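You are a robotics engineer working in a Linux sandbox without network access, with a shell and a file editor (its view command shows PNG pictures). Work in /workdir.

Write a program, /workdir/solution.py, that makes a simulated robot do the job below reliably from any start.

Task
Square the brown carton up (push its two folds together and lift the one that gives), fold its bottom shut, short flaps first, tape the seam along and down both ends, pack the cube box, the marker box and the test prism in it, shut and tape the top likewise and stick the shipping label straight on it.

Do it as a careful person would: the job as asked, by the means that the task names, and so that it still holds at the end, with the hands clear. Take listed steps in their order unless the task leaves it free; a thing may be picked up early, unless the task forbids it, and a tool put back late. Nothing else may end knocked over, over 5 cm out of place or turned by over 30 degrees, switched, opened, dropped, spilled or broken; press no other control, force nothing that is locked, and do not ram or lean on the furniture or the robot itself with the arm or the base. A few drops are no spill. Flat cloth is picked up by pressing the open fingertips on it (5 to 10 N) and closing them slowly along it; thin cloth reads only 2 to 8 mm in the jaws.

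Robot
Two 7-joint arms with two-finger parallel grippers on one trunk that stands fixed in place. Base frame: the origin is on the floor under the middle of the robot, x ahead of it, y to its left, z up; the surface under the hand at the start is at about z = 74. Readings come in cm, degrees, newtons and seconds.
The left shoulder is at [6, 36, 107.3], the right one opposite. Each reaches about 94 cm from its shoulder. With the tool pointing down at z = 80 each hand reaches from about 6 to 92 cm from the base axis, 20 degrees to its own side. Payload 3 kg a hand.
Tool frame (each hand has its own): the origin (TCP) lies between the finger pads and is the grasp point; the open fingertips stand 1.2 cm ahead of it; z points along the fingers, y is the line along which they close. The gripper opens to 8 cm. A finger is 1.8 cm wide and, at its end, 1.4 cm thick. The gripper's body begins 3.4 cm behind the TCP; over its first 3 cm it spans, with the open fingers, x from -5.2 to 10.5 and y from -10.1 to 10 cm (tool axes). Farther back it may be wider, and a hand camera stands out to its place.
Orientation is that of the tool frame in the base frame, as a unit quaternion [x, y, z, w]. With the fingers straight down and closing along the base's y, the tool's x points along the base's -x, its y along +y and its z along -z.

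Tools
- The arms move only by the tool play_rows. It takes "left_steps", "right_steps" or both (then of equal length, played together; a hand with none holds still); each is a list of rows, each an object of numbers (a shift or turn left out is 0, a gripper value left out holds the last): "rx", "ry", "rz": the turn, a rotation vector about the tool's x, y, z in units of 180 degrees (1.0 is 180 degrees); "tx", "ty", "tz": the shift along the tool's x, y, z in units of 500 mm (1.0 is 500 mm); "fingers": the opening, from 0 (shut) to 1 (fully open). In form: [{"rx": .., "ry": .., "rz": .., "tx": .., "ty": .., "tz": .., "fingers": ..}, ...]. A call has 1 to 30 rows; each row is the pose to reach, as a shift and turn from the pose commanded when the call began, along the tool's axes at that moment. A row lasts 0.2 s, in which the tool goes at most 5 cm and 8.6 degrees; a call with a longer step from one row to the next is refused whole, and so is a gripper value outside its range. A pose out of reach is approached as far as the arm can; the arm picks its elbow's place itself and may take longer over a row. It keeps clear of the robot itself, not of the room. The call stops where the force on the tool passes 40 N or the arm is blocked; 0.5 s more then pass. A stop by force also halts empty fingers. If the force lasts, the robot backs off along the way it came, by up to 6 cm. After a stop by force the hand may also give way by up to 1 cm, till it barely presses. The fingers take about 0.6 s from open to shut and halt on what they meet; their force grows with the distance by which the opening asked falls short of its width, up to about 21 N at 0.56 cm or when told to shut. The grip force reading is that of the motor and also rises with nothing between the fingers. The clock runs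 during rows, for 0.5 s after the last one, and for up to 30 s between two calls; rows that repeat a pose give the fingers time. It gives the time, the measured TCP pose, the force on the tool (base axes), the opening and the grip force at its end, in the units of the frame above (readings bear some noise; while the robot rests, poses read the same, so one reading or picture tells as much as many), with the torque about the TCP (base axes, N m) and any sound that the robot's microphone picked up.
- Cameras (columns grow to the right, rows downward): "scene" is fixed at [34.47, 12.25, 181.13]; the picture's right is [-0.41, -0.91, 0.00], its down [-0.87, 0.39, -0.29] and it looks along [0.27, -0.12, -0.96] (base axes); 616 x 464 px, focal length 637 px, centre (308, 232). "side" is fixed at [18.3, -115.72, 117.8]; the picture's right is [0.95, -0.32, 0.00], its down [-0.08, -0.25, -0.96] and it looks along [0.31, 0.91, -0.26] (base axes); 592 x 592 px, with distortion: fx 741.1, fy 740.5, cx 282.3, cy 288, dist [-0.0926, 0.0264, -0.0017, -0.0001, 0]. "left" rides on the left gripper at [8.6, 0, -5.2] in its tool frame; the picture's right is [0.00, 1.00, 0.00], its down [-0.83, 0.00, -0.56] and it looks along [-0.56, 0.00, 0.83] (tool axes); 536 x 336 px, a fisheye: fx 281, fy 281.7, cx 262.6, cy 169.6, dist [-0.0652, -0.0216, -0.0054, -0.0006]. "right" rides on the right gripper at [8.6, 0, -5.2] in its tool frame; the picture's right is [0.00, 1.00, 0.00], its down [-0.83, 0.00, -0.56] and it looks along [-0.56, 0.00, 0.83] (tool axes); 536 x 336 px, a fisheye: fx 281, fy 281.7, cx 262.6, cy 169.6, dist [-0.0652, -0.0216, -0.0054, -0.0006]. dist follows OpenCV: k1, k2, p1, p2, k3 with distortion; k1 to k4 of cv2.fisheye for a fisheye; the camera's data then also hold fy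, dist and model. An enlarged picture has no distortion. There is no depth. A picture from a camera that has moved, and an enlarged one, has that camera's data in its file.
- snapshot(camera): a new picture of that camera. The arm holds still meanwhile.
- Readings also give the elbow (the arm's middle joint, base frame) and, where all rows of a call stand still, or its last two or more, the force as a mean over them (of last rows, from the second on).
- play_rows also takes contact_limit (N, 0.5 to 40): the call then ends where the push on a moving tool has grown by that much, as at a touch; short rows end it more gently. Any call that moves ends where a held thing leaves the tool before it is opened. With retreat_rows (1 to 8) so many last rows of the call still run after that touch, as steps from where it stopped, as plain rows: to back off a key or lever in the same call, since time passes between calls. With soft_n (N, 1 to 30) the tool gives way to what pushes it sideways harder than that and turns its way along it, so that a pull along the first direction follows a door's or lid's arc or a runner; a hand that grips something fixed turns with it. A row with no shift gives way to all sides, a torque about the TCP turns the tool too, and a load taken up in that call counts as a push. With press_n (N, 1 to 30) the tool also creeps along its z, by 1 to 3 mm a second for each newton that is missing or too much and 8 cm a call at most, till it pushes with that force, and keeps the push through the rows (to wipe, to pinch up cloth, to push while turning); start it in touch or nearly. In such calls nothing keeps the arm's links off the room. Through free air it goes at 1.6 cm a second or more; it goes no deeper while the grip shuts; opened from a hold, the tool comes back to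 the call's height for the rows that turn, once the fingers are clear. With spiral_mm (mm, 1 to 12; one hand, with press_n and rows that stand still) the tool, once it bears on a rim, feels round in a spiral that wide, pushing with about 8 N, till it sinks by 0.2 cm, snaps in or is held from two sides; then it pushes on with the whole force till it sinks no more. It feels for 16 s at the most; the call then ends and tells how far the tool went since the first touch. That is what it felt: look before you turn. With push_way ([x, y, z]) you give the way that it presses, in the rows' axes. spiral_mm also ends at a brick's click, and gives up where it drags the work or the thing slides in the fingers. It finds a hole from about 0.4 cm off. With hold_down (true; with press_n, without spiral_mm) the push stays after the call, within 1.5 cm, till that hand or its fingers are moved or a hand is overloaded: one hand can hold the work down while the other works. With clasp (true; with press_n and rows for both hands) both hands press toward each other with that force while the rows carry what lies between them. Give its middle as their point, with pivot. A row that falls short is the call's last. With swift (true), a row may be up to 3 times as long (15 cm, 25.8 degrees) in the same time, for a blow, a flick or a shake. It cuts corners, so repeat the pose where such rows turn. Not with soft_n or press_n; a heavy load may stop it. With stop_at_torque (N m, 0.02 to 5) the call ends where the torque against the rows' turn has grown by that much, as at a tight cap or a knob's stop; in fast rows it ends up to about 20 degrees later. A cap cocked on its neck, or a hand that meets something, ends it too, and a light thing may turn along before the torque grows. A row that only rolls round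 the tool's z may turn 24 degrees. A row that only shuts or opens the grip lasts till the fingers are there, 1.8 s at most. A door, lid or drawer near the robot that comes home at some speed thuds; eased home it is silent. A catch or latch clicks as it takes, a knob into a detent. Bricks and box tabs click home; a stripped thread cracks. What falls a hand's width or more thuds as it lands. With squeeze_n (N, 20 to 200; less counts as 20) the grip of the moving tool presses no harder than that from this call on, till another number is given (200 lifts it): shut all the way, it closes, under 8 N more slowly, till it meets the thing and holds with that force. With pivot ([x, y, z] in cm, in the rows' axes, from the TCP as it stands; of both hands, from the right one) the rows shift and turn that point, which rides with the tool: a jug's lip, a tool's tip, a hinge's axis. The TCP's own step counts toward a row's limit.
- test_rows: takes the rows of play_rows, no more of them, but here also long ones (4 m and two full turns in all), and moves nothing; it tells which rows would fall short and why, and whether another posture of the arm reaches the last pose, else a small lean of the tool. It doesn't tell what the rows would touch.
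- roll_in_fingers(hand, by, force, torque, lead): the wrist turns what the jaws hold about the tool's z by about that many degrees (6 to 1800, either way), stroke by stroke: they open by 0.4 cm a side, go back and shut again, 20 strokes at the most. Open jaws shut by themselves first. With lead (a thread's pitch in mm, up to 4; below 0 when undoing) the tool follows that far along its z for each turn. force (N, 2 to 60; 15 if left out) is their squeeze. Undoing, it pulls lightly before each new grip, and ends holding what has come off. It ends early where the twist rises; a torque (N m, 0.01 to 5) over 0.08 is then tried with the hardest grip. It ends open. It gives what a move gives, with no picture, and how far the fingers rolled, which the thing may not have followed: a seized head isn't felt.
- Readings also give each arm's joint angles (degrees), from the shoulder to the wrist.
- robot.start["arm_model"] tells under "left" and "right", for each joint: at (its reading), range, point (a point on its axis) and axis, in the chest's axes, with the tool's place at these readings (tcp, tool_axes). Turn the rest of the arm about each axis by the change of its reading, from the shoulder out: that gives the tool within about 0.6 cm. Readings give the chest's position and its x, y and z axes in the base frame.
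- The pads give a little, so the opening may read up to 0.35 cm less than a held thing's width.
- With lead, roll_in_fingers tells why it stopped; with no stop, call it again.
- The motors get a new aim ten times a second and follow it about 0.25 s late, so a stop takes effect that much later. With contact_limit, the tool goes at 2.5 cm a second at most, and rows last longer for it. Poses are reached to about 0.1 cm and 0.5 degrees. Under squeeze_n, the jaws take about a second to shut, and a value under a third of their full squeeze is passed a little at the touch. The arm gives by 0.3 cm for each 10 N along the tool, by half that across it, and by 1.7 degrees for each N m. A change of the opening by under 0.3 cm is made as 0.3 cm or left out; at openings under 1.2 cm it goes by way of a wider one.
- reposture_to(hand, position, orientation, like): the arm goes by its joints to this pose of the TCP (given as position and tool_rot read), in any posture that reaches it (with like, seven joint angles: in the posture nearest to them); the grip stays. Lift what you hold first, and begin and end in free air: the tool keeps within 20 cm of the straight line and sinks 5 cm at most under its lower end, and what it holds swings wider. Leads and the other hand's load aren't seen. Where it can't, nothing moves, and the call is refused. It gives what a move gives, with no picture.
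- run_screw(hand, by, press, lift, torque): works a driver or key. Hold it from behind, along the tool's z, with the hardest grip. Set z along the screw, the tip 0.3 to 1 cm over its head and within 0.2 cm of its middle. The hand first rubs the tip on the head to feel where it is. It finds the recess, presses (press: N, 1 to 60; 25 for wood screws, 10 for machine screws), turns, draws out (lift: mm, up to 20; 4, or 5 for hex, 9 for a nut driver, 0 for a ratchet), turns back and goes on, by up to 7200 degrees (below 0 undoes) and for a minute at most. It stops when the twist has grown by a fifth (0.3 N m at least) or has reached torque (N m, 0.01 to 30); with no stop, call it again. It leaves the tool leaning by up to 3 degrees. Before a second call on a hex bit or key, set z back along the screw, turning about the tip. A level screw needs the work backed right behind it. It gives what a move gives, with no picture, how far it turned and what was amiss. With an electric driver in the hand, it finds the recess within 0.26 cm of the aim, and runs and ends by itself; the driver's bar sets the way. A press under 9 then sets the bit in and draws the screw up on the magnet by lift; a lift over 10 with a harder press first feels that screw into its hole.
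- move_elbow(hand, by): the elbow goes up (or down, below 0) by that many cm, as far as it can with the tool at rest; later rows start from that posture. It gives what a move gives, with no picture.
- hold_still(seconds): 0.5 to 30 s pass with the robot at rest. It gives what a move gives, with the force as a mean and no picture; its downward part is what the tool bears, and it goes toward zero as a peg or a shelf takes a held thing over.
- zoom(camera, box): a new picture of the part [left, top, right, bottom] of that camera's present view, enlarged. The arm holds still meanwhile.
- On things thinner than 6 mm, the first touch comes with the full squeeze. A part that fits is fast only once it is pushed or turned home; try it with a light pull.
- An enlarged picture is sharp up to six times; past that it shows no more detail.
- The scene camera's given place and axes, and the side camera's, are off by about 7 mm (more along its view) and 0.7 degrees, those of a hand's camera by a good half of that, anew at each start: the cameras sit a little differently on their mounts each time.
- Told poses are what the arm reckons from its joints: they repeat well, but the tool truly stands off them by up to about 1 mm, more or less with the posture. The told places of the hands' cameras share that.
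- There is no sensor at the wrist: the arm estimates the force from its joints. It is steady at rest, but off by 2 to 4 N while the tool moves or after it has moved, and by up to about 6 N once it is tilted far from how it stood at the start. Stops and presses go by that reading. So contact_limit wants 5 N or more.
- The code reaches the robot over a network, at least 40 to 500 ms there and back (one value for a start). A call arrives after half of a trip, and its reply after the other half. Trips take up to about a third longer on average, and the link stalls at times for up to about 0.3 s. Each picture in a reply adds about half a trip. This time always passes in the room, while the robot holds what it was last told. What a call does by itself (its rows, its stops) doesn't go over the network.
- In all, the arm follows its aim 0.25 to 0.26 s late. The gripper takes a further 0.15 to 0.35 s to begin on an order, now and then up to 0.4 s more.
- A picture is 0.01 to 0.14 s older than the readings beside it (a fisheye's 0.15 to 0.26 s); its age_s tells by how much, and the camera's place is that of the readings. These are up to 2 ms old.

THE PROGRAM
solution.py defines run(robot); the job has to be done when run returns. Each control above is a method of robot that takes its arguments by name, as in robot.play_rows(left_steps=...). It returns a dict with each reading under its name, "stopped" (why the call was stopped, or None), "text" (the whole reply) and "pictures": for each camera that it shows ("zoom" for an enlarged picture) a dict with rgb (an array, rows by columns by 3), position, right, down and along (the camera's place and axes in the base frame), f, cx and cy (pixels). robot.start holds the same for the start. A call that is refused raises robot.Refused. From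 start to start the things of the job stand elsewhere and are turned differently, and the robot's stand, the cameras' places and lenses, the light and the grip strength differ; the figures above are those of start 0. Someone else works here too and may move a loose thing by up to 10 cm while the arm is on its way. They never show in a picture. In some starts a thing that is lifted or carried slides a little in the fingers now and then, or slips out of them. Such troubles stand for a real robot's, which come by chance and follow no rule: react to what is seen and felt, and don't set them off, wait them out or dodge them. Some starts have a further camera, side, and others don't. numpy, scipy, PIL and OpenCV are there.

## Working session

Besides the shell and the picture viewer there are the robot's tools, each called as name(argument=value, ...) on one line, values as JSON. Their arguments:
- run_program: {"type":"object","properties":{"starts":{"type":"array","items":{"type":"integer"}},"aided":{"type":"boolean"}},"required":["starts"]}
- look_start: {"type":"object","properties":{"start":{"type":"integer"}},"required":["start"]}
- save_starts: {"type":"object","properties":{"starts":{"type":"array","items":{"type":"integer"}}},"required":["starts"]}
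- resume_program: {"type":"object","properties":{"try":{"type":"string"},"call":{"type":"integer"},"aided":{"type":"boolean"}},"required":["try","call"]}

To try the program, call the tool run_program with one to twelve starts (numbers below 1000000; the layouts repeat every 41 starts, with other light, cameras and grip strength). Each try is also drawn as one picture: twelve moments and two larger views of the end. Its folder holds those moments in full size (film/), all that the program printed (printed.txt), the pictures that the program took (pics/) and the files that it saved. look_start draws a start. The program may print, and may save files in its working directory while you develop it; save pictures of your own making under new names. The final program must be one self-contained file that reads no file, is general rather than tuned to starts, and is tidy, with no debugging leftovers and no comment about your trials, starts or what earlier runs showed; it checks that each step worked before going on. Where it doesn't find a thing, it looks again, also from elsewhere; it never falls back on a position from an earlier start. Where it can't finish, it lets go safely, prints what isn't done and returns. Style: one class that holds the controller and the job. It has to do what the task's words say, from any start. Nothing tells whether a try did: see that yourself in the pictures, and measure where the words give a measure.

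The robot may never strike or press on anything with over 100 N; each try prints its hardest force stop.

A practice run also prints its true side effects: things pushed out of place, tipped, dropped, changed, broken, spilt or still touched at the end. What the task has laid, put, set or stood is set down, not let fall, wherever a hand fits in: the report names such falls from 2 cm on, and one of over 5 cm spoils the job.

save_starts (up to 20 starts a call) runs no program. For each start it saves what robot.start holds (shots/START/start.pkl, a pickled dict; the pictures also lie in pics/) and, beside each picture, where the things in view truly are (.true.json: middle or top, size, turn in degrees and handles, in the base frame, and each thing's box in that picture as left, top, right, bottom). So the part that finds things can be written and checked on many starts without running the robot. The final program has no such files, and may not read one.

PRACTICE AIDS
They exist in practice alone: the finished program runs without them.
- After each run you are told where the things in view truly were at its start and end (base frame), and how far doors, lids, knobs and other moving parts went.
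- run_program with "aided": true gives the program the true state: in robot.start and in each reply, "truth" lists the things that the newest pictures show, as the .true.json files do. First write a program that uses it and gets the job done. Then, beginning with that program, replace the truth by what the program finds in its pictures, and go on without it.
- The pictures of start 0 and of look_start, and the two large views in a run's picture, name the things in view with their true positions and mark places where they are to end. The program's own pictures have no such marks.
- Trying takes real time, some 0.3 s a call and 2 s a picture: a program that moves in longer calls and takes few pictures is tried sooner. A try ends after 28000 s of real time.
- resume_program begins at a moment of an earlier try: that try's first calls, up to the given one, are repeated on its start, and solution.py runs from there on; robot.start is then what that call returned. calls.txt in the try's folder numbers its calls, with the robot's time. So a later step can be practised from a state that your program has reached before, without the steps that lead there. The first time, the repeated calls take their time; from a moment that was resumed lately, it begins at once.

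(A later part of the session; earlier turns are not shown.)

```bash
cd /workdir; cat src/g_tape.py; cat dry.py mk aid.py vt.py
```

```text
    # ------------------------------------------------------------ the tape gun

    @staticmethod
    def at_gun(gun):
        """The tool's pose when it holds the gun that lies at that place."""
        return gun.at + GUN_LEVEL * Z + gun.axes @ GUN_GRIP[0], gun.axes @ GUN_GRIP[1]

    def look_at_gun(self):
        """Find the lying gun from above it."""
        above = self.at_gun(self.gun)
        self.prepare({"right": [shifted(above, 22 * Z), shifted(above, 10 * Z), above]})
        self.wait(0.5)
        gun = self.find_gun([self.picture("right")]) or self.find_gun(self.lookout_views(self.gun.at))
        if gun is None:
            raise RuntimeError("the tape gun is not to be seen")
        self.note_gun(gun)
        return gun

    def grasp_gun(self, then):
        """Take the lying gun by its handle; of the lists of moves that then(gun) offers, gives the one that suits best."""
        for _ in range(3):
            gun = self.look_at_gun()
            grasp, choices = self.at_gun(gun), then(gun)
            down = [(*shifted(grasp, 12 * Z), 5.5), (*grasp, 5.5)]
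            best = self.prepare(*(joined({"right": down}, *moves) for moves in choices))
            if not self.try_move(step=2, right=down):
                self.grip(right=0)
                if abs(self.opening("right") - 2.15) < 0.4:
                    self.gun_grip = GUN_GRIP
                    return choices[best]
            self.grip(right=5.5)
            self.withdraw(right=10 * Z)
        raise RuntimeError("the tape gun could not be taken")

    def release_gun(self, gun):
        self.carry("right")
        self.grip(right=5.5)
        self.note_gun(gun)
        self.withdraw(right=12 * Z)

    def slide_gun(self, goal):
        slide, = self.grasp_gun(lambda _: [[{"right": [self.at_gun(goal)]}]])
        self.move(step=2, swing=4, **slide)
        self.release_gun(goal)

    def raising(self, gun, spot, by, delay):
        """The tool's poses that stand the lying gun on its nose, which slides on the table to the spot and bears it meanwhile."""
        nose = vec(ROLLER[0] + 1.1, ROLLER[1], -GUN_LEVEL)
        start, poses = gun.at + gun.axes @ (*nose[:2], 0), []
        for share in np.linspace(0, 1, 17):
            pitch = share ** delay
            axes = turn(Z, gun.yaw + by * share) @ turn(Y, 90 * pitch)
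            at = start + (vec(*spot, TABLE) - start) * share + Z * (0.1 * (share > 0) + 3 * max(0, pitch - 0.6))
            poses.append((at + axes @ (self.gun_grip[0] - nose), axes @ self.gun_grip[1]))
        return poses + [shifted(poses[-1], 18 * Z)]

    def take_gun(self):
        """Take the gun up, nose down, and note the way by which it went."""
        def then(gun):
            by = (self.carton.yaw - 90 - gun.yaw) % 360
            ways = [self.raising(gun, (gun.at[0] + ahead, y), turn_by, delay)
                    for ahead, y in ((12, -47), (18, self.right_end + 12)) for turn_by, delay in ((by - 360, 2), (by - 360, 1), (by, 1))]
            return [[{"right": way}] for way in ways if hand_gap(way, self.boxes("tape gun")) > 1]

        self.gun_way = self.grasp_gun(then)[0]["right"]
        self.carry("right", "tape gun", gun_balls(self.gun_grip))
        self.move(step=2, swing=5, right=self.gun_way)

    def lay_gun_down(self):
        way = self.gun_way[::-1]
        self.prepare({"right": way})
        self.move(step=1.5, right=way[:2])
        self.move(step=2, swing=5, right=way[2:])
        self.release_gun(self.gun)

    def roller_at(self, along, height, tilt):
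        """The tool's pose with the roller that far along the seam and over the top; tilt leans the handle forward."""
        way = -self.carton.u
        x, y = -Z * cos(tilt) - way * sin(tilt), Z * sin(tilt) - way * cos(tilt)
        axes = np.column_stack([x, y, np.cross(x, y)])
        roller = self.hinge() + way * along + Z * (CARD + height)
        return roller + axes @ (self.gun_grip[0] - ROLLER), axes @ self.gun_grip[1]

    def straddle(self, along, height, opening):
        """The left fingertips over both long flaps, that far along the seam."""
        way = -self.carton.u
        return self.hinge() + way * along + Z * (CARD + height + TIP), frame(leaning(way, 5), x=way), opening

    def taping_parts(self, sink=0.0, firm=0.0):
        """The moves of a pass of tape, by name.

        `sink` is how much lower than reckoned the roller meets the top, `firm` how much deeper it aims into the card.
        """
        r, edge = ROLLER_RADIUS, LENGTH / 2 + CARD
        wall, top, first, second = edge + r, r - 0.4 - firm / 3, -edge - r + 0.9 + firm, edge + r - 1.15 - firm

        def gun(*points):
            return {"right": [self.roller_at(along, height - sink, tilt) for along, height, tilt in points]}

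        def hold(*points):
            return {"left": [self.straddle(*point) for point in points]}

        def aside(height, out):
            u, v = self.carton.u, self.carton.v
            axes = turn(v, -45) @ frame(leaning(v, 36), x=v)
            corner = axes @ (0.9, 1.4 * np.sign(-axes[2, 1]), TIP)
            return self.hinge() - 8 * u + v * (7 + out) + Z * (CARD + height) - corner, axes, 0

        return {
            "above": {**hold((9.3, 10, 7.5)), **gun((-wall - 5, 6, 0))},
            "close": hold((9.3, 5, 7.5), (9.3, 2, 7.5), (9.3, 0.3, 5)),
            "hold": hold((9.3, -0.8, 5)),
            "lower": gun((-wall - 3, -3, -30), (-wall - 1.2, -5.8, -47)),
            "first end": gun((first, -5.8, -47), (first, -0.5, -47), (-wall + 0.7, r + 0.6, -47)),
            "over": gun((-wall + 1, r + 0.7, -3), (-10.4, r + 0.7, -3)),
            "touch": gun((-10.4, r - 1.2, -3)),
            "first half": gun((-10.4, top, -3), (0.5, top, -3)),
            "change": {"left": [self.straddle(10.5, 3, 5), shifted(self.straddle(15, 5, 0), 10 * self.carton.v), aside(4, 4), aside(1, 0)]},
            "steady": {"left": [aside(-1.05, 0)]},
            "second half": gun((0.5, top, -3), (10, top, -3)),
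            "round": gun((11, r - 0.3, 3), *((edge + (r - 0.5) * sin(a), (r - 0.5) * cos(a), a * 76 / 90) for a in (30, 60, 90))),
            "second end": gun((second, -0.5, 76), (second, -5.3, 76)),
            "cut": gun((wall - 0.6, -5, 60), (wall - 0.6, -4.5, 42), (wall - 0.3, -4.5, 34)),
            "leave": gun((wall + 3, -4, 34), (wall + 6, 6, 20)),
            "let go": {"left": [aside(4, 3), aside(12, 6)]},
        }

    def roll_on(self, name, sink, back):
        """Lay a stretch of tape; unless the tape is heard to run, go back by those moves and press harder."""
        for firm in (0, 0.5, 1):
            self.sounds.clear()
            self.move(step=0.55, swing=4, **self.taping_parts(sink, firm)[name])
            if "rip" in self.sounds:
                return
            self.move(step=1, swing=4, right=[self.roller_at(along, height - sink, tilt) for along, height, tilt in back])
        raise Stopped(f"the tape does not take on the {name}")

    def lay_tape(self):
        """One pass: up the first end, along the seam and down the other end, where the tape is cut."""
        parts, wall, clear = self.taping_parts(), LENGTH / 2 + CARD + ROLLER_RADIUS + 1, ROLLER_RADIUS + 0.5

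        def play(*moves):
            for name, step in moves:
                self.move(step=step, swing=4, **parts[name])

        self.prepare(joined(*parts.values()))
        play(("close", 0.8), ("hold", 0.4), ("lower", 1.5))
        self.roll_on("first end", 0, [(-wall, clear, -47), (-wall, -5.8, -47)])
        play(("over", 0.6))
        self.try_move(step=0.12, rest=0, options={"contact_limit": 7}, **parts["touch"])
        sink = self.roller_at(-10.4, ROLLER_RADIUS - 0.2, -3)[0][2] - self.pose("right")[0][2]
        parts = self.taping_parts(sink)
        play(("hold", 0.4))
        self.roll_on("first half", sink, [(0.5, clear, -3), (-10.4, clear, -3)])
        play(("change", 2), ("steady", 0.4))
        self.roll_on("second half", sink, [(10, clear, -3), (0.5, clear, -3)])
        play(("round", 0.6))
        self.roll_on("second end", sink, [(wall, -5.3, 76), (wall, 0, 76)])
        play(("cut", 0.5), ("leave", 1.5), ("let go", 2))

    def face_gun_arm(self):
        """Turn the seam across the right arm's reach, which is the only way that the arm can follow it."""
        for _ in range(3):
            yaw = heading(self.carton.at - self.arm["right"].point[1]) - 96
            if abs(yaw - self.carton.yaw) < 4:
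                return
            self.attempt(self.swivel, yaw)
            self.look_at_upright(self.lower, self.carton.flaps)

    def bare_stretches(self):
        """How many spots along the seam and down its ends do not show the tape, which is yellower than the card beside it."""
        carton, top, bare = self.carton, self.hinge() + CARD * Z, 0
        for hand, end in zip(HANDS, (-1, 1)):
            out = end * carton.u
            self.prepare(*({hand: [(top + 13 * side + 17 * Z, frame(leaning(side, 5), x=side))]}
                           for side in (turn(Z, by) @ out for by in (0, -15, 15))))
            self.grip(**{hand: 8})
            view = self.picture(hand)
            spots = [top + out * along for along in np.arange(0, 10.5, 2)]
            spots += [top + out * (LENGTH / 2 + CARD) - Z * down for down in (1.3, 3.3)]
            pixels = project(view, np.array([[spot + carton.v * v for v in (-0.8, 0, 0.8, -6, -5, 5, 6)] for spot in spots]))
            blueness = sample(view.tones[1], pixels)
            bare += np.sum(np.median(blueness[:, 3:], axis=1) - np.median(blueness[:, :3], axis=1) < 0.1)
        return bare

    def tape(self):
        """Tape the seam and look the tape over; a pass that leaves a gap is followed by another."""
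        for _ in range(3):
            self.face_gun_arm()
            if self.attempt(self.take_gun):
                self.attempt(self.lay_tape)
            if self.held["right"] and not self.attempt(self.lay_gun_down) and self.held["right"]:
                self.lay_gun_down()
            if min(self.look_at_upright(self.lower, SHUT, FOLDED).flaps[::2]) > 80 and not self.bare_stretches():
                return
        raise RuntimeError("the tape does not cover the seam and its ends")

"""kinematic dry run over layouts: python dry.py 0 1 2"""
from vt import *
import sys, json, traceback
from lay import truth
def table(n):
    import json
    f=f'shots/{n}/pics/000_scene'; d=json.load(open(f+'.json')); im=cv2.imread(f+'.png')[:,:,::-1].astype(float)+4
    v=CartonJob.view_of({**d,'rgb':im}); return v
TAB=json.load(open('tab.json'))
class Refused(Exception): pass
class Dry(CartonJob):
    def __init__(s,n):
        r=R0(n); r.Refused=Refused; CartonJob.__init__(s,r); s.now=dict(s.now); s.T=truth(n); s.n=n; s.notes=[]; s.op={'left':8,'right':8}; s.stage=''; s.legs=0
    def note(s,t):
        t=f'{s.stage}:{t}'
        if t not in s.notes: s.notes.append(t)
    def opening(s,h): return s.op[h]
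    def force(s,h): s.fl=not getattr(s,'fl',0); return Z*0
    def wait(s,t): pass
    def picture(s,*a): return None
    def call(s,c,**a):
        assert c=='reposture_to',c; setq(s,a['hand'],a['like']); s.legs+=1; return {'stopped':None}
    def try_move(s,step=3.5,swing=7.5,rest=2,options=None,**paths):
        who=sys._getframe(1); who=who.f_back if who.f_code.co_name=='move' else who; name=who.f_code.co_name
        count=max(map(len,paths.values())); paths={h:[s.aim[h],*p]+[p[-1]]*(count-len(p)) for h,p in paths.items()}
        for h,p in in_steps(paths,3,7).items():
            tr,short=follow(s.arm[h],s.joints(h)[None],p)
            if short[0]>.6: s.note(f'{name} {h} short {short[0]:.0f}')
            balls=arm_balls(s.arm[h],tr[:,0]); 
            for k,bx in s.things.items():
                if k in('carton','label') or k=='tape gun' and name in('grasp_gun','slide_gun','withdraw','grip','lay_gun_down') or k=='feeder' and name in('take_label','grip') and s.stage=='label' or k==getattr(s,'item',0): continue
                g=np.min([distance_to(balls,b)-s.arm[h].radius for b in bx],0)
                if g.min()<-.2: s.note(f'{name} {h} ball{g.min(0).argmin()} {k} {g.min():.0f}')
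            setq(s,h,tr[-1,0]); s.aim[h]=p[-1][:2]
            if len(p[-1])>2: s.op[h]=p[-1][2]
        s.sounds.append('rip')
        if name=='grip' and s.op['right']==0: s.op['right']=2.15
        if name=='grip' and s.op['left']==0 and s.stage=='pack': s.op['left']=ITEMS[s.item][1]
    def prepare(s,*ch,keep=()):
        s.costs=[]; who=sys._getframe(1).f_code.co_name
        try: return CartonJob.prepare(s,*ch,keep=keep)
        finally:
            if min(s.costs)>22: s.note(f'{who} cost {min(s.costs):.0f}')
    def plan(s,keep=(),**p):
        r=CartonJob.plan(s,keep,**p); s.costs=getattr(s,'costs',[])+[r[0]]; return r
    def clasp(s,goals,*a):
        f=s.force; k=[0]
        def force(h): k[0]+=1; return s.carton.u*(-20 if k[0]==3 else 0)
        s.force=force; CartonJob.clasp(s,goals,*a); del s.force
    def survey(s):
        T=s.T; s.near_edge,s.left_end,s.right_end,lx,ly,lyaw=TAB[str(s.n)]
        s.station=place(max(55,s.near_edge+15),-10,STATION_YAW); s.note_leaflet(place(lx,ly,lyaw))
        g=T.get('red tape gun') or dict(handles=[[s.near_edge+15,-45,0]],yaw=0); s.note_gun(place(*g['handles'][0][:2],g['yaw']))
        c=T['brown carton']; s.note_carton(place(*c['centre'][:2],c['yaw'],opening=2),lying_shape(2))
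        l=T['shipping label']; s.note_label(place(*l['centre'][:2],l['yaw']-90))
        for k in ITEMS:
            if k in T: s.note_item(k,place(*T[k]['centre'][:2],T[k]['yaw']+90*(k=='test prism')))
            else: s.note('no '+k)
        s.home=dict(s.items); s.lookout_views(None)
    def lookout_views(s,*a,**k): s.travel(**{h:s.lookout_posture(h,s.station.at) for h in HANDS}); return []
    def look_at_carton(s,shape,extras,spread):
        s.lookout_views(); c=s.carton; e=extras[0]; c=place(*c.at[:2],c.yaw,opening=e[0],flaps=np.array(e[1:],float)); s.note_carton(c,shape(e)); return c
    def find_gun(s,v): return s.gun
    def find_label(s,v): return s.label
    def find_item(s,v,name): return s.home[name]
    def pack_item(s,name):
        s.item=name
        if name in s.home: CartonJob.pack_item(s,name)
        s.item=0
    def bare_stretches(s):
        top=s.hinge()+CARD*Z
        for hand,end in zip(HANDS,(-1,1)):
            out=end*s.carton.u; s.prepare(*({hand:[(top+13*side+17*Z,frame(leaning(side,5),x=side))]} for side in (turn(Z,by)@out for by in (0,-15,15))))
        return 0
    def lies_in_carton(s,name):
        c=s.carton; s.prepare({"left":[(c.at-2*c.v+33*Z,frame(leaning(c.v,25),x=-c.v))]}); return True
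    def label_skew(s): s.lookout_views(); return 0
def dry(n,until=None):
    j=Dry(n); t0=time.time()
    for name,step in j.steps():
        j.stage=name
        if name==until: return j
        try: step()
        except Exception as e:
            j.note('FAIL '+(str(e) if isinstance(e,RuntimeError) else traceback.format_exc()[-400:])+' in '+'>'.join(f.name for f in traceback.extract_tb(e.__traceback__)[1:5]))
            j.held=dict.fromkeys(HANDS)
            for h in HANDS: j.carry(h); setq(j,h,j.lookout_posture(h,j.station.at))
            if name in('room','square','stand','turn'): break
    print(n,'xe',j.near_edge,'st',j.station.at[:2],'legs',j.legs,'cpu %.0f'%(time.time()-t0),' | '.join(j.notes),flush=True)
    return j
if __name__=='__main__':
    for n in sys.argv[1:]: dry(int(n))
#!/usr/bin/env python
"""./mk [first=STAGE] [last=STAGE] [from=RUNDIR:STAGE] [quiet] [final] [extra.py]"""
import sys,glob,base64,pickle,types
o=dict(a.split('=') if '=' in a else (a,1) for a in sys.argv[1:])
src=''.join(open(f).read() for f in sorted(glob.glob('/workdir/src/*.py')))
if 'final' not in o:
    st=None
    if 'from' in o:
        d,s=o['from'].split(':'); d=glob.glob(f'/workdir/runs/{d}*')[0]; S=pickle.load(open(f'{d}/state_{s}.pkl','rb'))
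        for c in S['camera'].values(): c.rgb=c.rgb*0
        import zlib
        st=base64.b64encode(zlib.compress(pickle.dumps(S))).decode(); print('resume',d.split('/')[-1],'call',S['ncall'])
    src+=open('/workdir/aid.py').read().replace('base64.b64decode(STATE)','__import__("zlib").decompress(base64.b64decode(STATE))')
    src+=f'\nFIRST,LAST,STATE,LOUD,LOUDPLAN,HOVER={o.get("first")!r},{o.get("last")!r},{st!r},{"quiet" not in o},{"plans" in o},{"hover" in o}\n'
    for k in o:
        if k.endswith('.py'): src+=open('/workdir/'+k).read()
compile(src,'solution.py','exec'); open('/workdir/solution.py','w').write(src)


# ================================================================ development wrapper
import pickle, base64, traceback, time as _time
np.set_printoptions(precision=1, suppress=True, linewidth=200)


class Aid(CartonJob):
    def setup(self):
        self.T, self.ncall, self.saved, self.stage = {}, getattr(self, "ncall", 0), [], ""
        self.sounds = []
        for arm in self.arm.values():
            if len(arm.link) == 36:
                arm.link, arm.radius = np.insert(arm.link, 14, 4), np.insert(arm.radius, 14, 5.4)
                arm.ball = np.insert(arm.ball, 14, arm.point[4] - 4.3 * arm.axis[5], axis=0)
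                arm.ball[10], arm.radius[10] = arm.point[4] - 8.5 * arm.axis[5], 5.3

    def call(self, control, **a):
        try:
            r = CartonJob.call(self, control, **a)
        except self.robot.Refused as e:
            self.say("REFUSED %s %s %s: %s" % (control, a.get("hand"), np.round(a.get("like", 0)), str(e)[:200]), LOUDPLAN or control == "play_rows"); raise
        except Stopped as e:
            self.ncall += 1; self.say("!! %d %s: %s" % (self.ncall, e, self.now["stopped"])); raise
        self.ncall += 1
        for t in r.get("truth") or []:
            name = t["name"].replace("brown carton ", ""); old = self.T.get(name)
            if old and "centre" in t and (name in ITEMS and self.stage != "pack" and "2" not in self.stage and self.stage not in ("label", "tidy") or name == "label feeder") \
                    and np.linalg.norm(np.subtract(t["centre"], old["centre"])) > 1:
                self.say("JUMP %s %s -> %s calls %d..%d" % (name, old["centre"], t["centre"], old["n"], self.ncall))
            self.T[name] = dict(t, n=self.ncall)
        skip = ("stops so far", "stopped in", "time", "left_", "right_", "chest", "left joints", "right joints")
        extra = [l for l in r["text"].split("\n") if not l.startswith(skip)]
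        if control in ("play_rows", "reposture_to", "hold_still"):
            line = "%d %s t%.0f " % (self.ncall, control[:4], r["time"]) + " ".join(
                "%s%s F%s g%.2f q%s" % (h[0], self.pose(h)[0], self.force(h), self.opening(h), self.joints(h).round().astype(int)) for h in HANDS)
            LOG.write(line + (" !%s %s" % (r["stopped"], extra) if r["stopped"] or extra else "") + "\n"); LOG.flush()
            usual = r["stopped"] and ("as much as was asked" in r["stopped"] or "held thing left" in r["stopped"])
            if r["stopped"] and not usual or [e for e in extra if "heard" not in e] or "thud" in r["text"]:
                self.say("! %d %s %s" % (self.ncall, (r["stopped"] or "")[:90], " ".join(extra)[:120]))
        return r

    def say(self, text, loud=True):
        LOG.write("## " + text + "\n"); LOG.flush()
        if loud: print(text)

    def develop(self, hand, picture):
        view = CartonJob.develop(self, hand, picture)
        self.saved.append((self.ncall, self.stage, hand, picture, {k: v for k, v in self.now.items() if k not in ("pictures", "truth")},
                           {k: t for k, t in self.T.items() if t["n"] == self.ncall}))
        return view

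    def plan(self, keep=(), **paths):
        cost, traces = CartonJob.plan(self, keep, **paths)
        self.costs = getattr(self, "costs", []) + [cost]
        self.say("plan %s %.1f %s" % (list(paths), cost, [t[0].round().astype(int) for t in traces.values()]), False)
        return cost, traces

    def prepare(self, *choices, keep=()):
        self.costs = []
        try:
            best = CartonJob.prepare(self, *choices, keep=keep)
            import sys; who = sys._getframe(1).f_code.co_name
            if HOVER and who in ("open_walls", "drag_flat", "clasp", "pinch_and_stand", "at_long_flaps", "fold_short_flap", "swivel", "lay_tape", "stow_item", "stick_label"):
                for hand in choices[best]:
                    self.picture(hand); self.saved[-1] += (who, self.carton)
                t = self.T.get("inside"); self.say("hover %s est %s y%.0f | %s" % (who, self.carton.at[:2], self.carton.yaw, self.true_carton()), False)
                self.in_hand(who)
            return best
        finally:
            if min(self.costs) > 12: self.say("costs %s" % np.minimum(self.costs, 999).round().astype(int), LOUDPLAN)

    def in_hand(self, tag):
        for hand in HANDS:
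            t = self.T.get({"tape gun": "red tape gun", "label": "shipping label"}.get(self.held[hand], self.held[hand]))
            if t and t["n"] > self.ncall - 3:
                p, R = self.pose(hand)
                if self.held[hand] == "tape gun":
                    G = lambda x: self.gun_grip[0] + self.gun_grip[1] @ R.T @ (np.ravel(x)[:3] - p)
                    self.say("gun %s handle %s centre %s" % (tag, G(t.get("handles", t["centre"])), G(t["centre"])), LOUD)
                else:
                    self.say("held %s %s y%s t%s" % (self.held[hand], R.T @ (t["centre"] - p), t["yaw"], t["tilt"]), LOUD)

    def attempt(self, action, *a, **k):
        def told():
            try: action(*a, **k)
            except Stopped as e:
                self.say("STOPPED %d in %s: %s" % (self.ncall, action.__name__, str(e)[:150])); raise
        return CartonJob.attempt(self, told)

    def lay_tape(self):
        self.sounds = []; n = self.ncall
        CartonJob.lay_tape(self)
        if HOVER: self.call("snapshot", camera="right"); self.in_hand("after")

    def bare_stretches(self):
        b = CartonJob.bare_stretches(self); self.say("bare %d" % b, LOUD or b); return b

    def lies_in_carton(self, name):
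        b = CartonJob.lies_in_carton(self, name); self.say("in carton %s %s" % (b, self.true_items()), LOUD or not b); return b

    def label_skew(self):
        s = CartonJob.label_skew(self); t = self.T["shipping label"]
        self.say("skew %.1f true %s %.0f" % (s, (vec(*t["centre"]) - self.carton.at) @ self.carton.axes, wrap(t["yaw"] + 90 - self.T["brown carton"]["yaw"]))); return s

    def true_carton(self):
        T = {k: t for k, t in self.T.items() if t["n"] > self.ncall - 3}
        o = ""
        if "brown carton" in T: t = T["brown carton"]; o += "C%s y%.0f t%d " % (t["centre"], t["yaw"], t["tilt"])
        if "inside" in T: o += "I%s " % T["inside"]["top"]
        o += "w%s " % [T[k + " wall"]["now"] for k in ("left", "right") if k + " wall" in T][:1]
        for e in ("bottom", "top"):
            o += e[0] + ",".join("%.0f" % T[k]["now"] if k in T else "-" for k in (s + " " + e + " flap" for s in ("front", "right", "back", "left"))) + " "
        return o

    def look_at_carton(self, *a, **k):
        try:
            c = CartonJob.look_at_carton(self, *a, **k)
        except RuntimeError:
            self.say("LOST " + self.true_carton()); raise
        self.say("saw %s y%.1f o%.1f f%s s%.2f | %s" % (c.at[:2], c.yaw, c.opening, c.flaps.round(), c.score, self.true_carton()), False)
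        return c

    def find_item(self, views, name):
        f, t = CartonJob.find_item(self, views, name), self.T.get(name)
        if self.stage != "survey":
            self.say("item %s %s true %s" % (name, f and "%s y%.0f s%.2f" % (f.at[:2], f.yaw, f.score), t and (t["centre"], t["yaw"])), LOUD)
        return f

    def true_items(self):
        c = self.carton
        return " ".join("%s%s y%.0f t%s" % (n[:4], (vec(*t["centre"]) - c.at) @ c.axes, wrap(t["yaw"] - c.yaw, 180), t.get("tilt"))
                        for n, t in self.T.items() if n in ITEMS and t["n"] > self.ncall - 3)

    def survey(self):
        CartonJob.survey(self)
        o = "tab %.0f %.0f %.0f leaf %s cam %s %s" % (self.near_edge, self.left_end, self.right_end, self.leaflet and self.leaflet.at[:2],
                                                      self.camera["left"].error, self.camera["right"].error)
        for f, n, dy, per in [(self.carton, "brown carton", 0, 360), (self.gun, "red tape gun", 0, 360), (self.label, "shipping label", -90, 360)] + [
                (self.items.get(n), n, 90 * (n == "test prism"), 180) for n in ITEMS]:
            t = self.T.get(n)
            o += " %s:" % n[-6:] + ("NONE" if f is None else "-" if t is None else "%s%.0f" % (
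                f.at[:2] - np.ravel(t.get("handles", t["centre"]))[:2], wrap(f.yaw - t["yaw"] - dy, per)))
        self.say(o, LOUD)

    def state(self):
        return {k: v for k, v in vars(self).items() if k not in ("robot", "now", "saved", "T")}

    def run(self):
        steps = self.steps(); names = [n for n, _ in steps]; done = []
        try:
            for name, step in steps[names.index(FIRST) if FIRST else 0:names.index(LAST) + 1 if LAST else None]:
                self.stage = name; t0 = _time.process_time()
                step()
                pickle.dump(self.state(), open("state_%s.pkl" % name, "wb"))
                self.say("== %s call %d t %.0f cpu %.0f" % (name, self.ncall, self.now["time"], _time.process_time() - t0), False); done.append("%s %d" % (name, self.ncall))
        except Exception as e:
            self.say("FAILED in %s call %d: %s" % (self.stage, self.ncall, traceback.format_exc()[-420:] if not isinstance(e, RuntimeError) else e))
            LOG.write(traceback.format_exc()); LOG.flush()
            pickle.dump(self.state(), open("state_failed.pkl", "wb"))
        print("done:", ", ".join(done))
        pickle.dump(self.saved, open("views.pkl", "wb"))


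def run(robot):
    global LOG
    LOG = open("log.txt", "w")
    if STATE:
        job = Aid.__new__(Aid); vars(job).update(pickle.loads(base64.b64decode(STATE))); job.robot, job.now = robot, robot.start
    else:
        job = Aid(robot)
    job.setup()
    job.run()
"""offline harness for survey pictures"""
import pickle,glob,time,numpy as np,cv2
from mont import mont
np.set_printoptions(precision=2,suppress=True,linewidth=170)
src=''.join(open(f).read() for f in sorted(glob.glob('/workdir/src/*.py')))
exec(compile(src,'job','exec'),globals())
class R0:
    def __init__(s,n): s.start=pickle.load(open(f'/workdir/shots/{n%41 if n%41<40 else 0}/start.pkl','rb'))
def survey(n):
    d=pickle.load(open(f'/workdir/runs/038_start{n}/survey.pkl','rb')); j=CartonJob(R0(n)); V=[]
    for h,p,T,r in d: j.now=r; V.append(j.develop(h,p))
    return j,V,d[-1][2]
def show(view,solids=None,mask=None):
    im=view.rgb[:,:,::-1].copy(); im[view.hidden>.5]//=2
    if mask is not None: cv2.drawContours(im,cv2.findContours(np.uint8(mask),cv2.RETR_LIST,cv2.CHAIN_APPROX_NONE)[0],-1,(255,0,255),1)
    if solids is not None:
        for p in outline(view,solids)[1]: cv2.circle(im,np.int32(p+.5).tolist(),0,(0,255,0),-1)
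    return im
def load(run,stage,left=None,right=None):
    S=pickle.load(open(glob.glob(f'/workdir/runs/{run}*')[0]+f'/state_{stage}.pkl','rb')); j=CartonJob.__new__(CartonJob); vars(j).update(S)
    j.now={}; J=CartonJob(R0(0)); j.columns=J.columns; j.arm=J.arm
    for h,q in (('left',left),('right',right)):
        setq(j,h,j.arm[h].zero if q is None else q)
    return j
def setq(j,h,q):
    q=np.array(q,float); p,R=tool_pose(j.arm[h],q); j.now[h+'_joint angles']=q; j.now[h+'_position']=p; j.now[h+'_tool_rot']=Rotation.from_matrix(R).as_quat(); j.now[h+'_grip_width']=4; j.aim[h]=(p,R)
def why(j,tr):
    o=''
    for h,t in tr.items():
        arm=j.arm[h]; m=np.minimum(t-arm.limits[:,0],arm.limits[:,1]-t); g=j.room_gap(h,t,LINK_BALLS)
        o+=f"{h[0]}{t[0].round().astype(int).tolist()} margin {m.min():.0f}(j{m.min(0).argmin()+1}) gap {g.min():.1f}@{g.argmin()} sp {np.abs(np.diff(t,axis=0)).max():.0f} | "
    if len(tr)==2:
        G=ball_gap(arm_balls(j.arm['left'],tr['left']),j.arm['left'].radius,arm_balls(j.arm['right'],tr['right']),j.arm['right'].radius); G[:,LINK_BALLS:,LINK_BALLS:]=99
        i=np.unravel_index(G.argmin(),G.shape); o+=f'mutual {G.min():.1f} at {[int(a) for a in i]} of {len(G)}'
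    return o
```

```bash
cd /workdir; cat src/f_fold.py src/h_pack.py src/i_label.py
```

```text
    # ------------------------------------------------------------ folding flaps

    def hinge(self):
        """The middle between the folds of the upper long flaps."""
        return self.carton.at + Z * hinge_height(self.lower)

    def work_on_flaps(self, action, wanted, flaps, trouble):
        """Do an action till the pictures show these upper flaps near the angles wanted."""
        for _ in range(3):
            before = self.carton.flaps
            wanted = [wanted[i] if i in flaps else before[i] for i in range(4)]
            self.attempt(action)
            now = self.look_at_upright(self.lower, wanted, before).flaps
            if all(now[i] / wanted[i] > 1 - 14 / abs(wanted[i]) for i in flaps):
                return
        raise RuntimeError(trouble)

    def at_long_flaps(self, path, leans):
        """Bring a hand to each long flap, with the leans that suit the arms best; gives their paths."""
        choices = [{"left": path(2, left), "right": path(0, right)} for left, right in leans]
        return choices[self.prepare(*choices)]

    def splay(self):
        """Bend both long flaps outward, so that the hands can get at the short ones and into the carton."""
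        carton, hinge = self.carton, self.hinge()

        def path(flap, leans):
            side = carton.v * (flap - 1)

            def pose(angle, reach=6.5, inset=0.0):
                lean = np.interp(angle, (10, 60), leans)
                axes = frame(leaning(side, lean), x=side)
                inset += (FLAP - reach) * sin(max(lean - angle, 0))
                tip = hinge + side * (WIDTH / 2 + reach * sin(angle) - inset) + Z * reach * cos(angle)
                return tip - axes @ (0.9, 0, TIP), axes, 0

            start = pose(0, inset=0.7)
            return [shifted(start, -7 * start[1][:, 2]), start, *(pose(a) for a in np.linspace(0, 90, 13)),
                    *(pose(a, 6.5 + (90 - a) / 25) for a in np.linspace(80, 20, 6)), shifted(pose(20), 8 * Z)]

        paths = self.at_long_flaps(path, (((0, 0), (20, 0)), ((0, -15), (20, 0))))
        self.move(step=1.5, **stretch(paths, 0, 2))
        self.move(step=1, **stretch(paths, 2, 15))
        self.move(step=1.5, **stretch(paths, 15, None))
        self.note_carton(carton, upright_shape(90, self.lower, (-50, 0, -50, 0)))

    def spread_long_flaps(self):
        self.work_on_flaps(self.splay, (-47, 0, -47, 0), (0, 2), "the long flaps do not stay out of the way")

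    def fold_short_flap(self, end):
        """Take the flap at that end (1 or -1) down by its edge; then pinch it toward its wall, so that it stays level."""
        carton = self.carton
        inward, axes = -end * carton.u, frame(-Z, x=-carton.v)
        hinge = self.hinge() - CARD * Z - inward * LENGTH / 2 + carton.v * 2

        def pose(angle, reach, offset, opening=0.0, press=0.15):
            way, face = inward * sin(angle) + Z * cos(angle), Z * sin(angle) - inward * cos(angle)
            return hinge + way * reach + face * CARD + inward * (offset - opening / 2) + Z * (TIP - press), axes, opening

        def by_edge(angle):
            if angle > 90:
                return pose(angle, SHORT_FLAP - 2, 1.4)
            return pose(angle, SHORT_FLAP, -0.6, press=np.interp(angle, (25, 60), (0.35, 0.15)))

        def by_face(angle):
            if angle < 90:
                return pose(angle, 5.8, -1.4, 6.5)
            return pose(angle, 4.4, 0, np.interp(angle, (132, 150), (6.5, 2.8)))

        above = [shifted(by_edge(0), 7 * Z), shifted(by_edge(0), 1.5 * Z)]
        first = [by_edge(a) for a in (*range(0, 121, 6), *range(110, 50, -10))] + [shifted(by_edge(60), 1.5 * Z)]
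        second = [by_face(a) for a in (*range(50, 131, 5), *range(132, 151, 3))]
        back = second[-8::-2] + [shifted(second[0], 10 * Z)]
        if carton.flaps[2 - end] < 45:
            self.prepare({"right": above + first + second + back})
            self.move(step=2, right=above)
            self.move(step=0.4, right=first[:1])
            self.move(step=0.9, right=first[1:] + [shifted(first[-1], Z)])
        else:
            self.prepare({"right": back[::-1] + back})
        self.move(step=2, right=[shifted(second[0], 3 * Z)])
        self.move(step=0.9, right=second)
        self.wait(8)
        self.grip(right=6.5)
        self.move(step=1.5, right=back)

    def fold_short_flaps(self):
        for end in (1, -1):
            self.work_on_flaps(lambda: self.fold_short_flap(end), SHUT, [2 - end], "a short flap does not stay down")

    def sweep_long_flaps(self):
        """Sweep both long flaps in at once, each hand at a flap's edge."""
        carton, hinge = self.carton, self.hinge()

        def path(flap, leans):
            side, splayed = carton.v * (flap - 1), min(carton.flaps[flap], -5)

            def pose(angle, off=0.0):
                axes = frame(leaning(side, np.interp(angle, (-45, -10, 0, 20, 45), (leans[0], 0, 0, 0.65 * leans[1], leans[1]))), x=side)
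                way, face = Z * cos(angle) - side * sin(angle), side * cos(angle) + Z * sin(angle)
                root = hinge + side * (WIDTH / 2 + off) + face * CARD - way * np.interp(angle, (-47, -20), (0, 0.15))
                if angle <= 0:
                    return root + way * FLAP + axes @ (0.9, 0, 1.5 - TIP), axes, 0
                edge = 0.9 * np.clip(axes[:, 0] @ face * 8, -1, 1)
                return root + way * np.interp(angle, (20, 60), (6.5, 4.7)) + axes @ (edge, 0, -TIP), axes, 0

            angles = np.linspace(splayed, 0, 10).tolist() + list(range(5, 86, 5))
            return [shifted(pose(splayed, 1.5), 8 * Z), pose(splayed, 1.5), *map(pose, angles),
                    *map(pose, (60, 45, 30)), shifted(pose(30), 8 * Z + 5 * side)]

        paths = self.at_long_flaps(path, (((0, 30), (0, 35)), ((0, 15), (0, 45)), ((-10, 5), (0, 50))))
        self.move(step=2, **stretch(paths, 0, 2))
        self.move(step=1, **stretch(paths, 2, -4))
        self.wait(10)
        self.move(step=1.5, **stretch(paths, -4, None))

    def fold_long_flaps(self):
        """Fold the long flaps in; if the short ones are in their way, fold those again first."""
        for _ in range(3):
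            before = self.carton.flaps
            self.attempt(self.sweep_long_flaps)
            flaps = self.look_at_upright(self.lower, FOLDED, before, (-10, 85, -10, 85)).flaps
            if min(flaps[::2]) > 36:
                return
            if -35 < max(flaps[::2]) < 15:
                self.spread_long_flaps()
                self.fold_short_flaps()
        raise RuntimeError("the long flaps do not fold in")

    def swivel(self, yaw):
        """Turn the standing carton on the spot, between the open fingers of both hands at its end walls."""
        carton, hinge = self.carton, self.hinge()

        def path(end):
            def pose(turned, off):
                out = end * turn(Z, turned)[:, 0]
                axes = frame(leaning(out, 22), x=out)
                return hinge - 2 * Z + out * (LENGTH / 2 + CARD + off) - axes @ (-0.9, 0, TIP), axes, 8

            return [shifted(pose(carton.yaw, 4), 9 * Z), pose(carton.yaw, 1.5), *(pose(a, -0.15) for a in np.linspace(carton.yaw, yaw, 9)),
                    pose(yaw, 1.5), shifted(pose(yaw, 4), 9 * Z)]

        paths = {"left": path(-1), "right": path(1)}
        self.prepare(paths)
        self.move(step=2, **stretch(paths, 0, 2))
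        self.move(step=0.6, **stretch(paths, 2, -1))
        self.note_carton(place(*carton.at[:2], yaw), carton.shape)
        self.move(step=2, **stretch(paths, -1, None))

    # ------------------------------------------------------------ packing

    def at_item(self, name, end):
        """The tool's pose when it holds the item, with the camera raised over that end (1 or -1) of it."""
        item = self.items[name]
        return item.at + Z * PACKING[name].grip, frame(leaning(-end * item.u, PACKING_LEAN), x=end * item.u)

    def in_carton(self, along, height, roll=0.0):
        """The tool's pose in the carton: the camera over the near long wall, the wrist clear of the short flap.

        A roll swings the fingers toward the near end.
        """
        carton = self.carton
        away = turn(Z, -12) @ carton.v
        return (carton.at + carton.u * along - 0.7 * carton.v + Z * height,
                turn(away, roll) @ frame(leaning(away, PACKING_LEAN), x=-away))

    def look_for_item(self, name):
        """Search the left part of the table from several places."""
        for x, y in ((0, 14), (0, 30), (16, 22), (0, -5)):
            axes = frame(leaning(X, 15), x=-X)
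            self.prepare({"left": [(vec(max(self.near_edge + 14, 50) + x, y, TABLE + 34), axes)]})
            self.wait(0.5)
            item = self.find_item([self.picture("left")], name)
            if item:
                return self.note_item(name, item)
        raise Unseen(f"the {name} is not to be seen")

    def hover_over_item(self, name):
        """Bring the left hand over the item, as it lies now; gives the pose that takes it."""
        for _ in range(5):
            if name not in self.items:
                self.look_for_item(name)
            before = self.items[name]
            ends = sorted((1, -1), key=lambda end: -hand_gap([self.at_item(name, end)], self.boxes(name)))
            ends = ends[:1] + [end for end in ends[1:] if hand_gap([self.at_item(name, end)], self.boxes(name)) > 0.5]
            camera = before.u * ends[self.prepare(*({"left": [shifted(self.at_item(name, end), h * Z) for h in (13, 0)]} for end in ends))]
            self.wait(0.5)
            item = self.find_item([self.picture("left")], name)
            if item is None:
                del self.items[name]
                continue
            self.note_item(name, item)
            if np.linalg.norm(item.at - before.at) < 2 and abs(wrap(item.yaw - before.yaw, 180)) < 15:
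                return self.at_item(name, np.sign(item.u @ camera))
        raise Stopped(f"the {name} does not lie still")

    def take_item(self, name):
        length, width = ITEMS[name][:2]
        grasp = self.hover_over_item(name)
        self.move(step=2.5, left=[(*shifted(grasp, 5 * Z), min(width + 3, 8))])
        self.move(step=0.5, options={"contact_limit": 10}, left=[grasp])
        self.grip(left=0)
        if not -0.8 < self.opening("left") - width < 0.4:
            self.grip(left=8)
            raise Stopped(f"the {name} is not in the hand")
        along = grasp[1].T @ self.items.pop(name).u
        self.carry("left", name, [(along * length * share, 3) for share in (-0.3, 0, 0.3)])
        self.withdraw(left=14 * Z)

    def stow_item(self, name):
        """Set the held item down in the carton; one that goes to the end is then pushed on, to make room for the fingers."""
        spot, carton = PACKING[name], self.carton
        height = spot.floor + spot.grip * cos(spot.roll) + ITEMS[name][1] / 2 * sin(spot.roll) + 0.2
        path = [self.in_carton(0, 26), self.in_carton(0, 14), self.in_carton(0, height + 3),
                self.in_carton(spot.along, height + 1.5, spot.roll), self.in_carton(spot.along, height, spot.roll)]
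        push = [self.in_carton(0, 6.5), self.in_carton(1.7, 6, -13), self.in_carton(1.7, 3.5, -13), self.in_carton(0.4, 3.4)]
        self.things["carton"] = [slab(solid) for solid in standing_at(carton.shape[::3] + carton.shape[2::3], *carton.at[:2], carton.yaw)]
        self.prepare({"left": path + push * (spot.roll > 0)})
        self.move(step=0.5, swing=3, options={"contact_limit": 15}, left=path[1:-1])
        self.try_move(step=0.3, options={"contact_limit": 8}, left=path[-1:])
        self.carry("left")
        self.grip(left=ITEMS[name][1] + 0.9)
        self.move(step=1, swing=4, left=path[:1:-1])
        if spot.roll:
            self.move(step=1, swing=4, left=[(*pose, 0) for pose in push[:2]])
            self.try_move(step=0.4, options={"contact_limit": 8}, left=push[2:3])
            self.move(step=0.4, swing=2, left=[(*push[3], 2)] + [(*push[3], opening) for opening in range(3, 9)])
            self.grip(left=6)
        self.move(step=2, left=path[1::-1])

    def lies_in_carton(self, name):
        """Look down into the carton for the item's colour."""
        carton = self.carton
        self.prepare({"left": [(carton.at - 2 * carton.v + 33 * Z, frame(leaning(carton.v, 25), x=-carton.v))]})
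        self.grip(left=8)
        view = self.picture("left")
        floor = np.stack(np.meshgrid(np.arange(-10, 10, 0.5), np.arange(-7, 7, 0.5), [4]), -1)[:, :, 0]
        return sample(colour_mask(view, *ITEMS[name][3]), project(view, carton.at + floor @ carton.axes.T)).sum() / 4 > 8

    def pack_item(self, name):
        for _ in range(5):
            if self.held["left"] or self.attempt(self.take_item, name):
                self.attempt(self.stow_item, name)
                self.look_at_upright(self.lower, self.carton.flaps)
                if not self.held["left"] and self.lies_in_carton(name):
                    return
        raise RuntimeError(f"the {name} could not be packed")

    def pack(self):
        self.spread_long_flaps()
        for name in PACKING:
            self.pack_item(name)

    # ------------------------------------------------------------ the label

    @staticmethod
    def label_poses(label, level, camera, points):
        """The tool's poses at the free end of a label that lies, or is to lie, at that place and level.

        Each point gives how far in from that end and how high the lower pad's edge is, the fingers' dip and their opening.
        """
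        end, poses = label.at + level * Z + label.u * LABEL_LENGTH / 2, []
        for inward, up, dip, opening in points:
            along, across = -label.u * cos(dip) - Z * sin(dip), Z * cos(dip) - label.u * sin(dip)
            position = end - label.u * inward + Z * up - TIP * along + across * opening / 2
            poses.append((position, frame(along, x=camera * label.v), opening))
        return poses

    def label_place(self):
        """Where the leaflet shows the label: on one long flap, in line with the seam."""
        return place(*(self.carton.at + 4.1 * self.carton.v)[:2], self.carton.yaw + 180)

    def peeling(self, camera):
        return self.label_poses(self.label, FEEDER_HEIGHT, camera, (
            (-4, 6, 35, 3.5), (-1.5, -1.5, 35, 3.5), (1.6, -1.5, 35, 3.5), (1.6, -0.8, 35, 3.5),
            *((1.9, 1.1, 35, opening) for opening in (3.5, 2.6, 1.7, 0)),
            (3, 2.8, 45, 0), (5, 5.6, 55, 0), (7, 9, 60, 0), (7, 20, 60, 0)))

    def laying(self, camera):
        return self.label_poses(self.label_place(), LID, camera, (
            (4.9, 13, 45, 0), (4.9, 8.2, 45, 0), (4.9, 7.4, 45, 0), (3.7, 5.6, 45, 0), (2.9, 4, 47, 0), (2.1, 1.5, 50, 0),
            (2.1, 1.5, 50, 2), (-1.5, 1.7, 55, 2), (-4, 4, 60, 2), (-12, 14, 70, 2)))

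    def look_at_feeder(self):
        """The label on its feeder, seen from close by or else from the lookouts; None if it isn't there."""
        label = self.label
        self.prepare({"left": [(label.at + 10 * label.u + 26 * Z, frame(leaning(label.u, 5), x=label.u))]})
        self.grip(left=8)
        return self.find_label([self.picture("left")]) or self.find_label(self.lookout_views(label.at))

    def take_label(self):
        """Pinch the label's free end and peel it off the feeder."""
        label = self.look_at_feeder()
        if label is None:
            raise RuntimeError("the label is not on its feeder")
        self.note_label(label)
        self.label_side = min((1, -1), key=lambda side: self.plan(left=self.peeling(side))[0] + self.plan(left=self.laying(side))[0])
        path = self.peeling(self.label_side)
        self.prepare({"left": path})
        self.move(step=1.5, left=path[:2])
        self.move(step=0.4, left=path[2:8])
        self.grip(left=0)
        self.carry("left", "label", [((x, 0, z), 2.4) for x in (-2, 2) for z in (1.5, 5.5, 9)])
        self.move(step=0.6, swing=3, left=path[8:-1])
        self.move(step=2, left=path[-1:])

    def dab(self, along, height, opening, lean=0.0):
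        """The right fingertips over the label's place, that far from its middle toward its free end."""
        label = self.label_place()
        axes = frame(leaning(-label.u, lean), x=-label.u)
        return label.at + label.u * along + Z * (LID + height) - axes @ (0.9 * (lean > 0), 0, TIP), axes, opening

    def stick_label(self):
        """Roll the label down from its far end, and hold it there while the fingers let go."""
        left = self.laying(self.label_side)
        hold = [self.dab(along, height, 2.5, 22) for along, height in ((-17, 10), (-3.8, 1.5), (-3.8, -0.5), (-3.8, 3))]
        self.prepare(joined({"left": left[:6]}, {"right": hold[:3]}, {"left": left[6:]}))
        self.move(step=1.5, left=left[1:2])
        self.move(step=0.4, left=left[2:6])
        self.move(step=1.5, right=hold[1:2])
        self.move(step=0.4, right=hold[2:3])
        self.carry("left")
        self.move(step=0.3, left=left[6:8])
        self.move(step=1.5, left=left[8:])
        self.move(step=1.5, right=hold[3:])

    def press_label(self):
        """Press the label on all over; by dabs, as a stroke would drag the carton."""
        path = [self.dab(along, height, opening) for opening in (0.6, 4.2) for along in np.linspace(-4.7, 4.7, 6)
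                for height in (1, -0.5, -0.5, -0.5, 1)]
        path = [shifted(path[0], 3 * Z), *path, shifted(path[-1], 10 * Z)]
        self.prepare({"right": path})
        self.move(step=0.8, right=path)

    def label_skew(self):
        """By how much the label on the carton is turned from the seam."""
        goal = self.label_place()
        self.things["label"] = [block(goal.at + LID * Z, goal.axes, (LABEL_LENGTH + 2, LABEL_WIDTH + 2, 0.2))]
        self.look_at_upright(SHUT, SHUT)
        goal, shape = self.label_place(), [LABEL_SHAPE[0] + (LID - FEEDER_HEIGHT) * Z]
        views = [close_up(view, goal.at + LID * Z, 11) for view in self.lookout_views(goal.at + LID * Z, 12)]
        values, agree = fit(views, [self.filled_mask(view, "white") for view in views],
                            lambda values, _: standing_at(shape, *values), (*goal.at[:2], goal.yaw), (5, 5, 20))
        if agree < 0.5:
            raise Unseen("the label is not to be seen on the carton")
        return wrap(values[2] - goal.yaw)

    def put_label_on(self):
        for _ in range(3):
            if (self.held["left"] or self.attempt(self.take_label)) and self.attempt(self.stick_label):
                break
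        self.attempt(self.press_label)
        skew = self.label_skew()
        if abs(skew) > 6:
            raise RuntimeError(f"the label is askew by {abs(skew):.0f} degrees")
```

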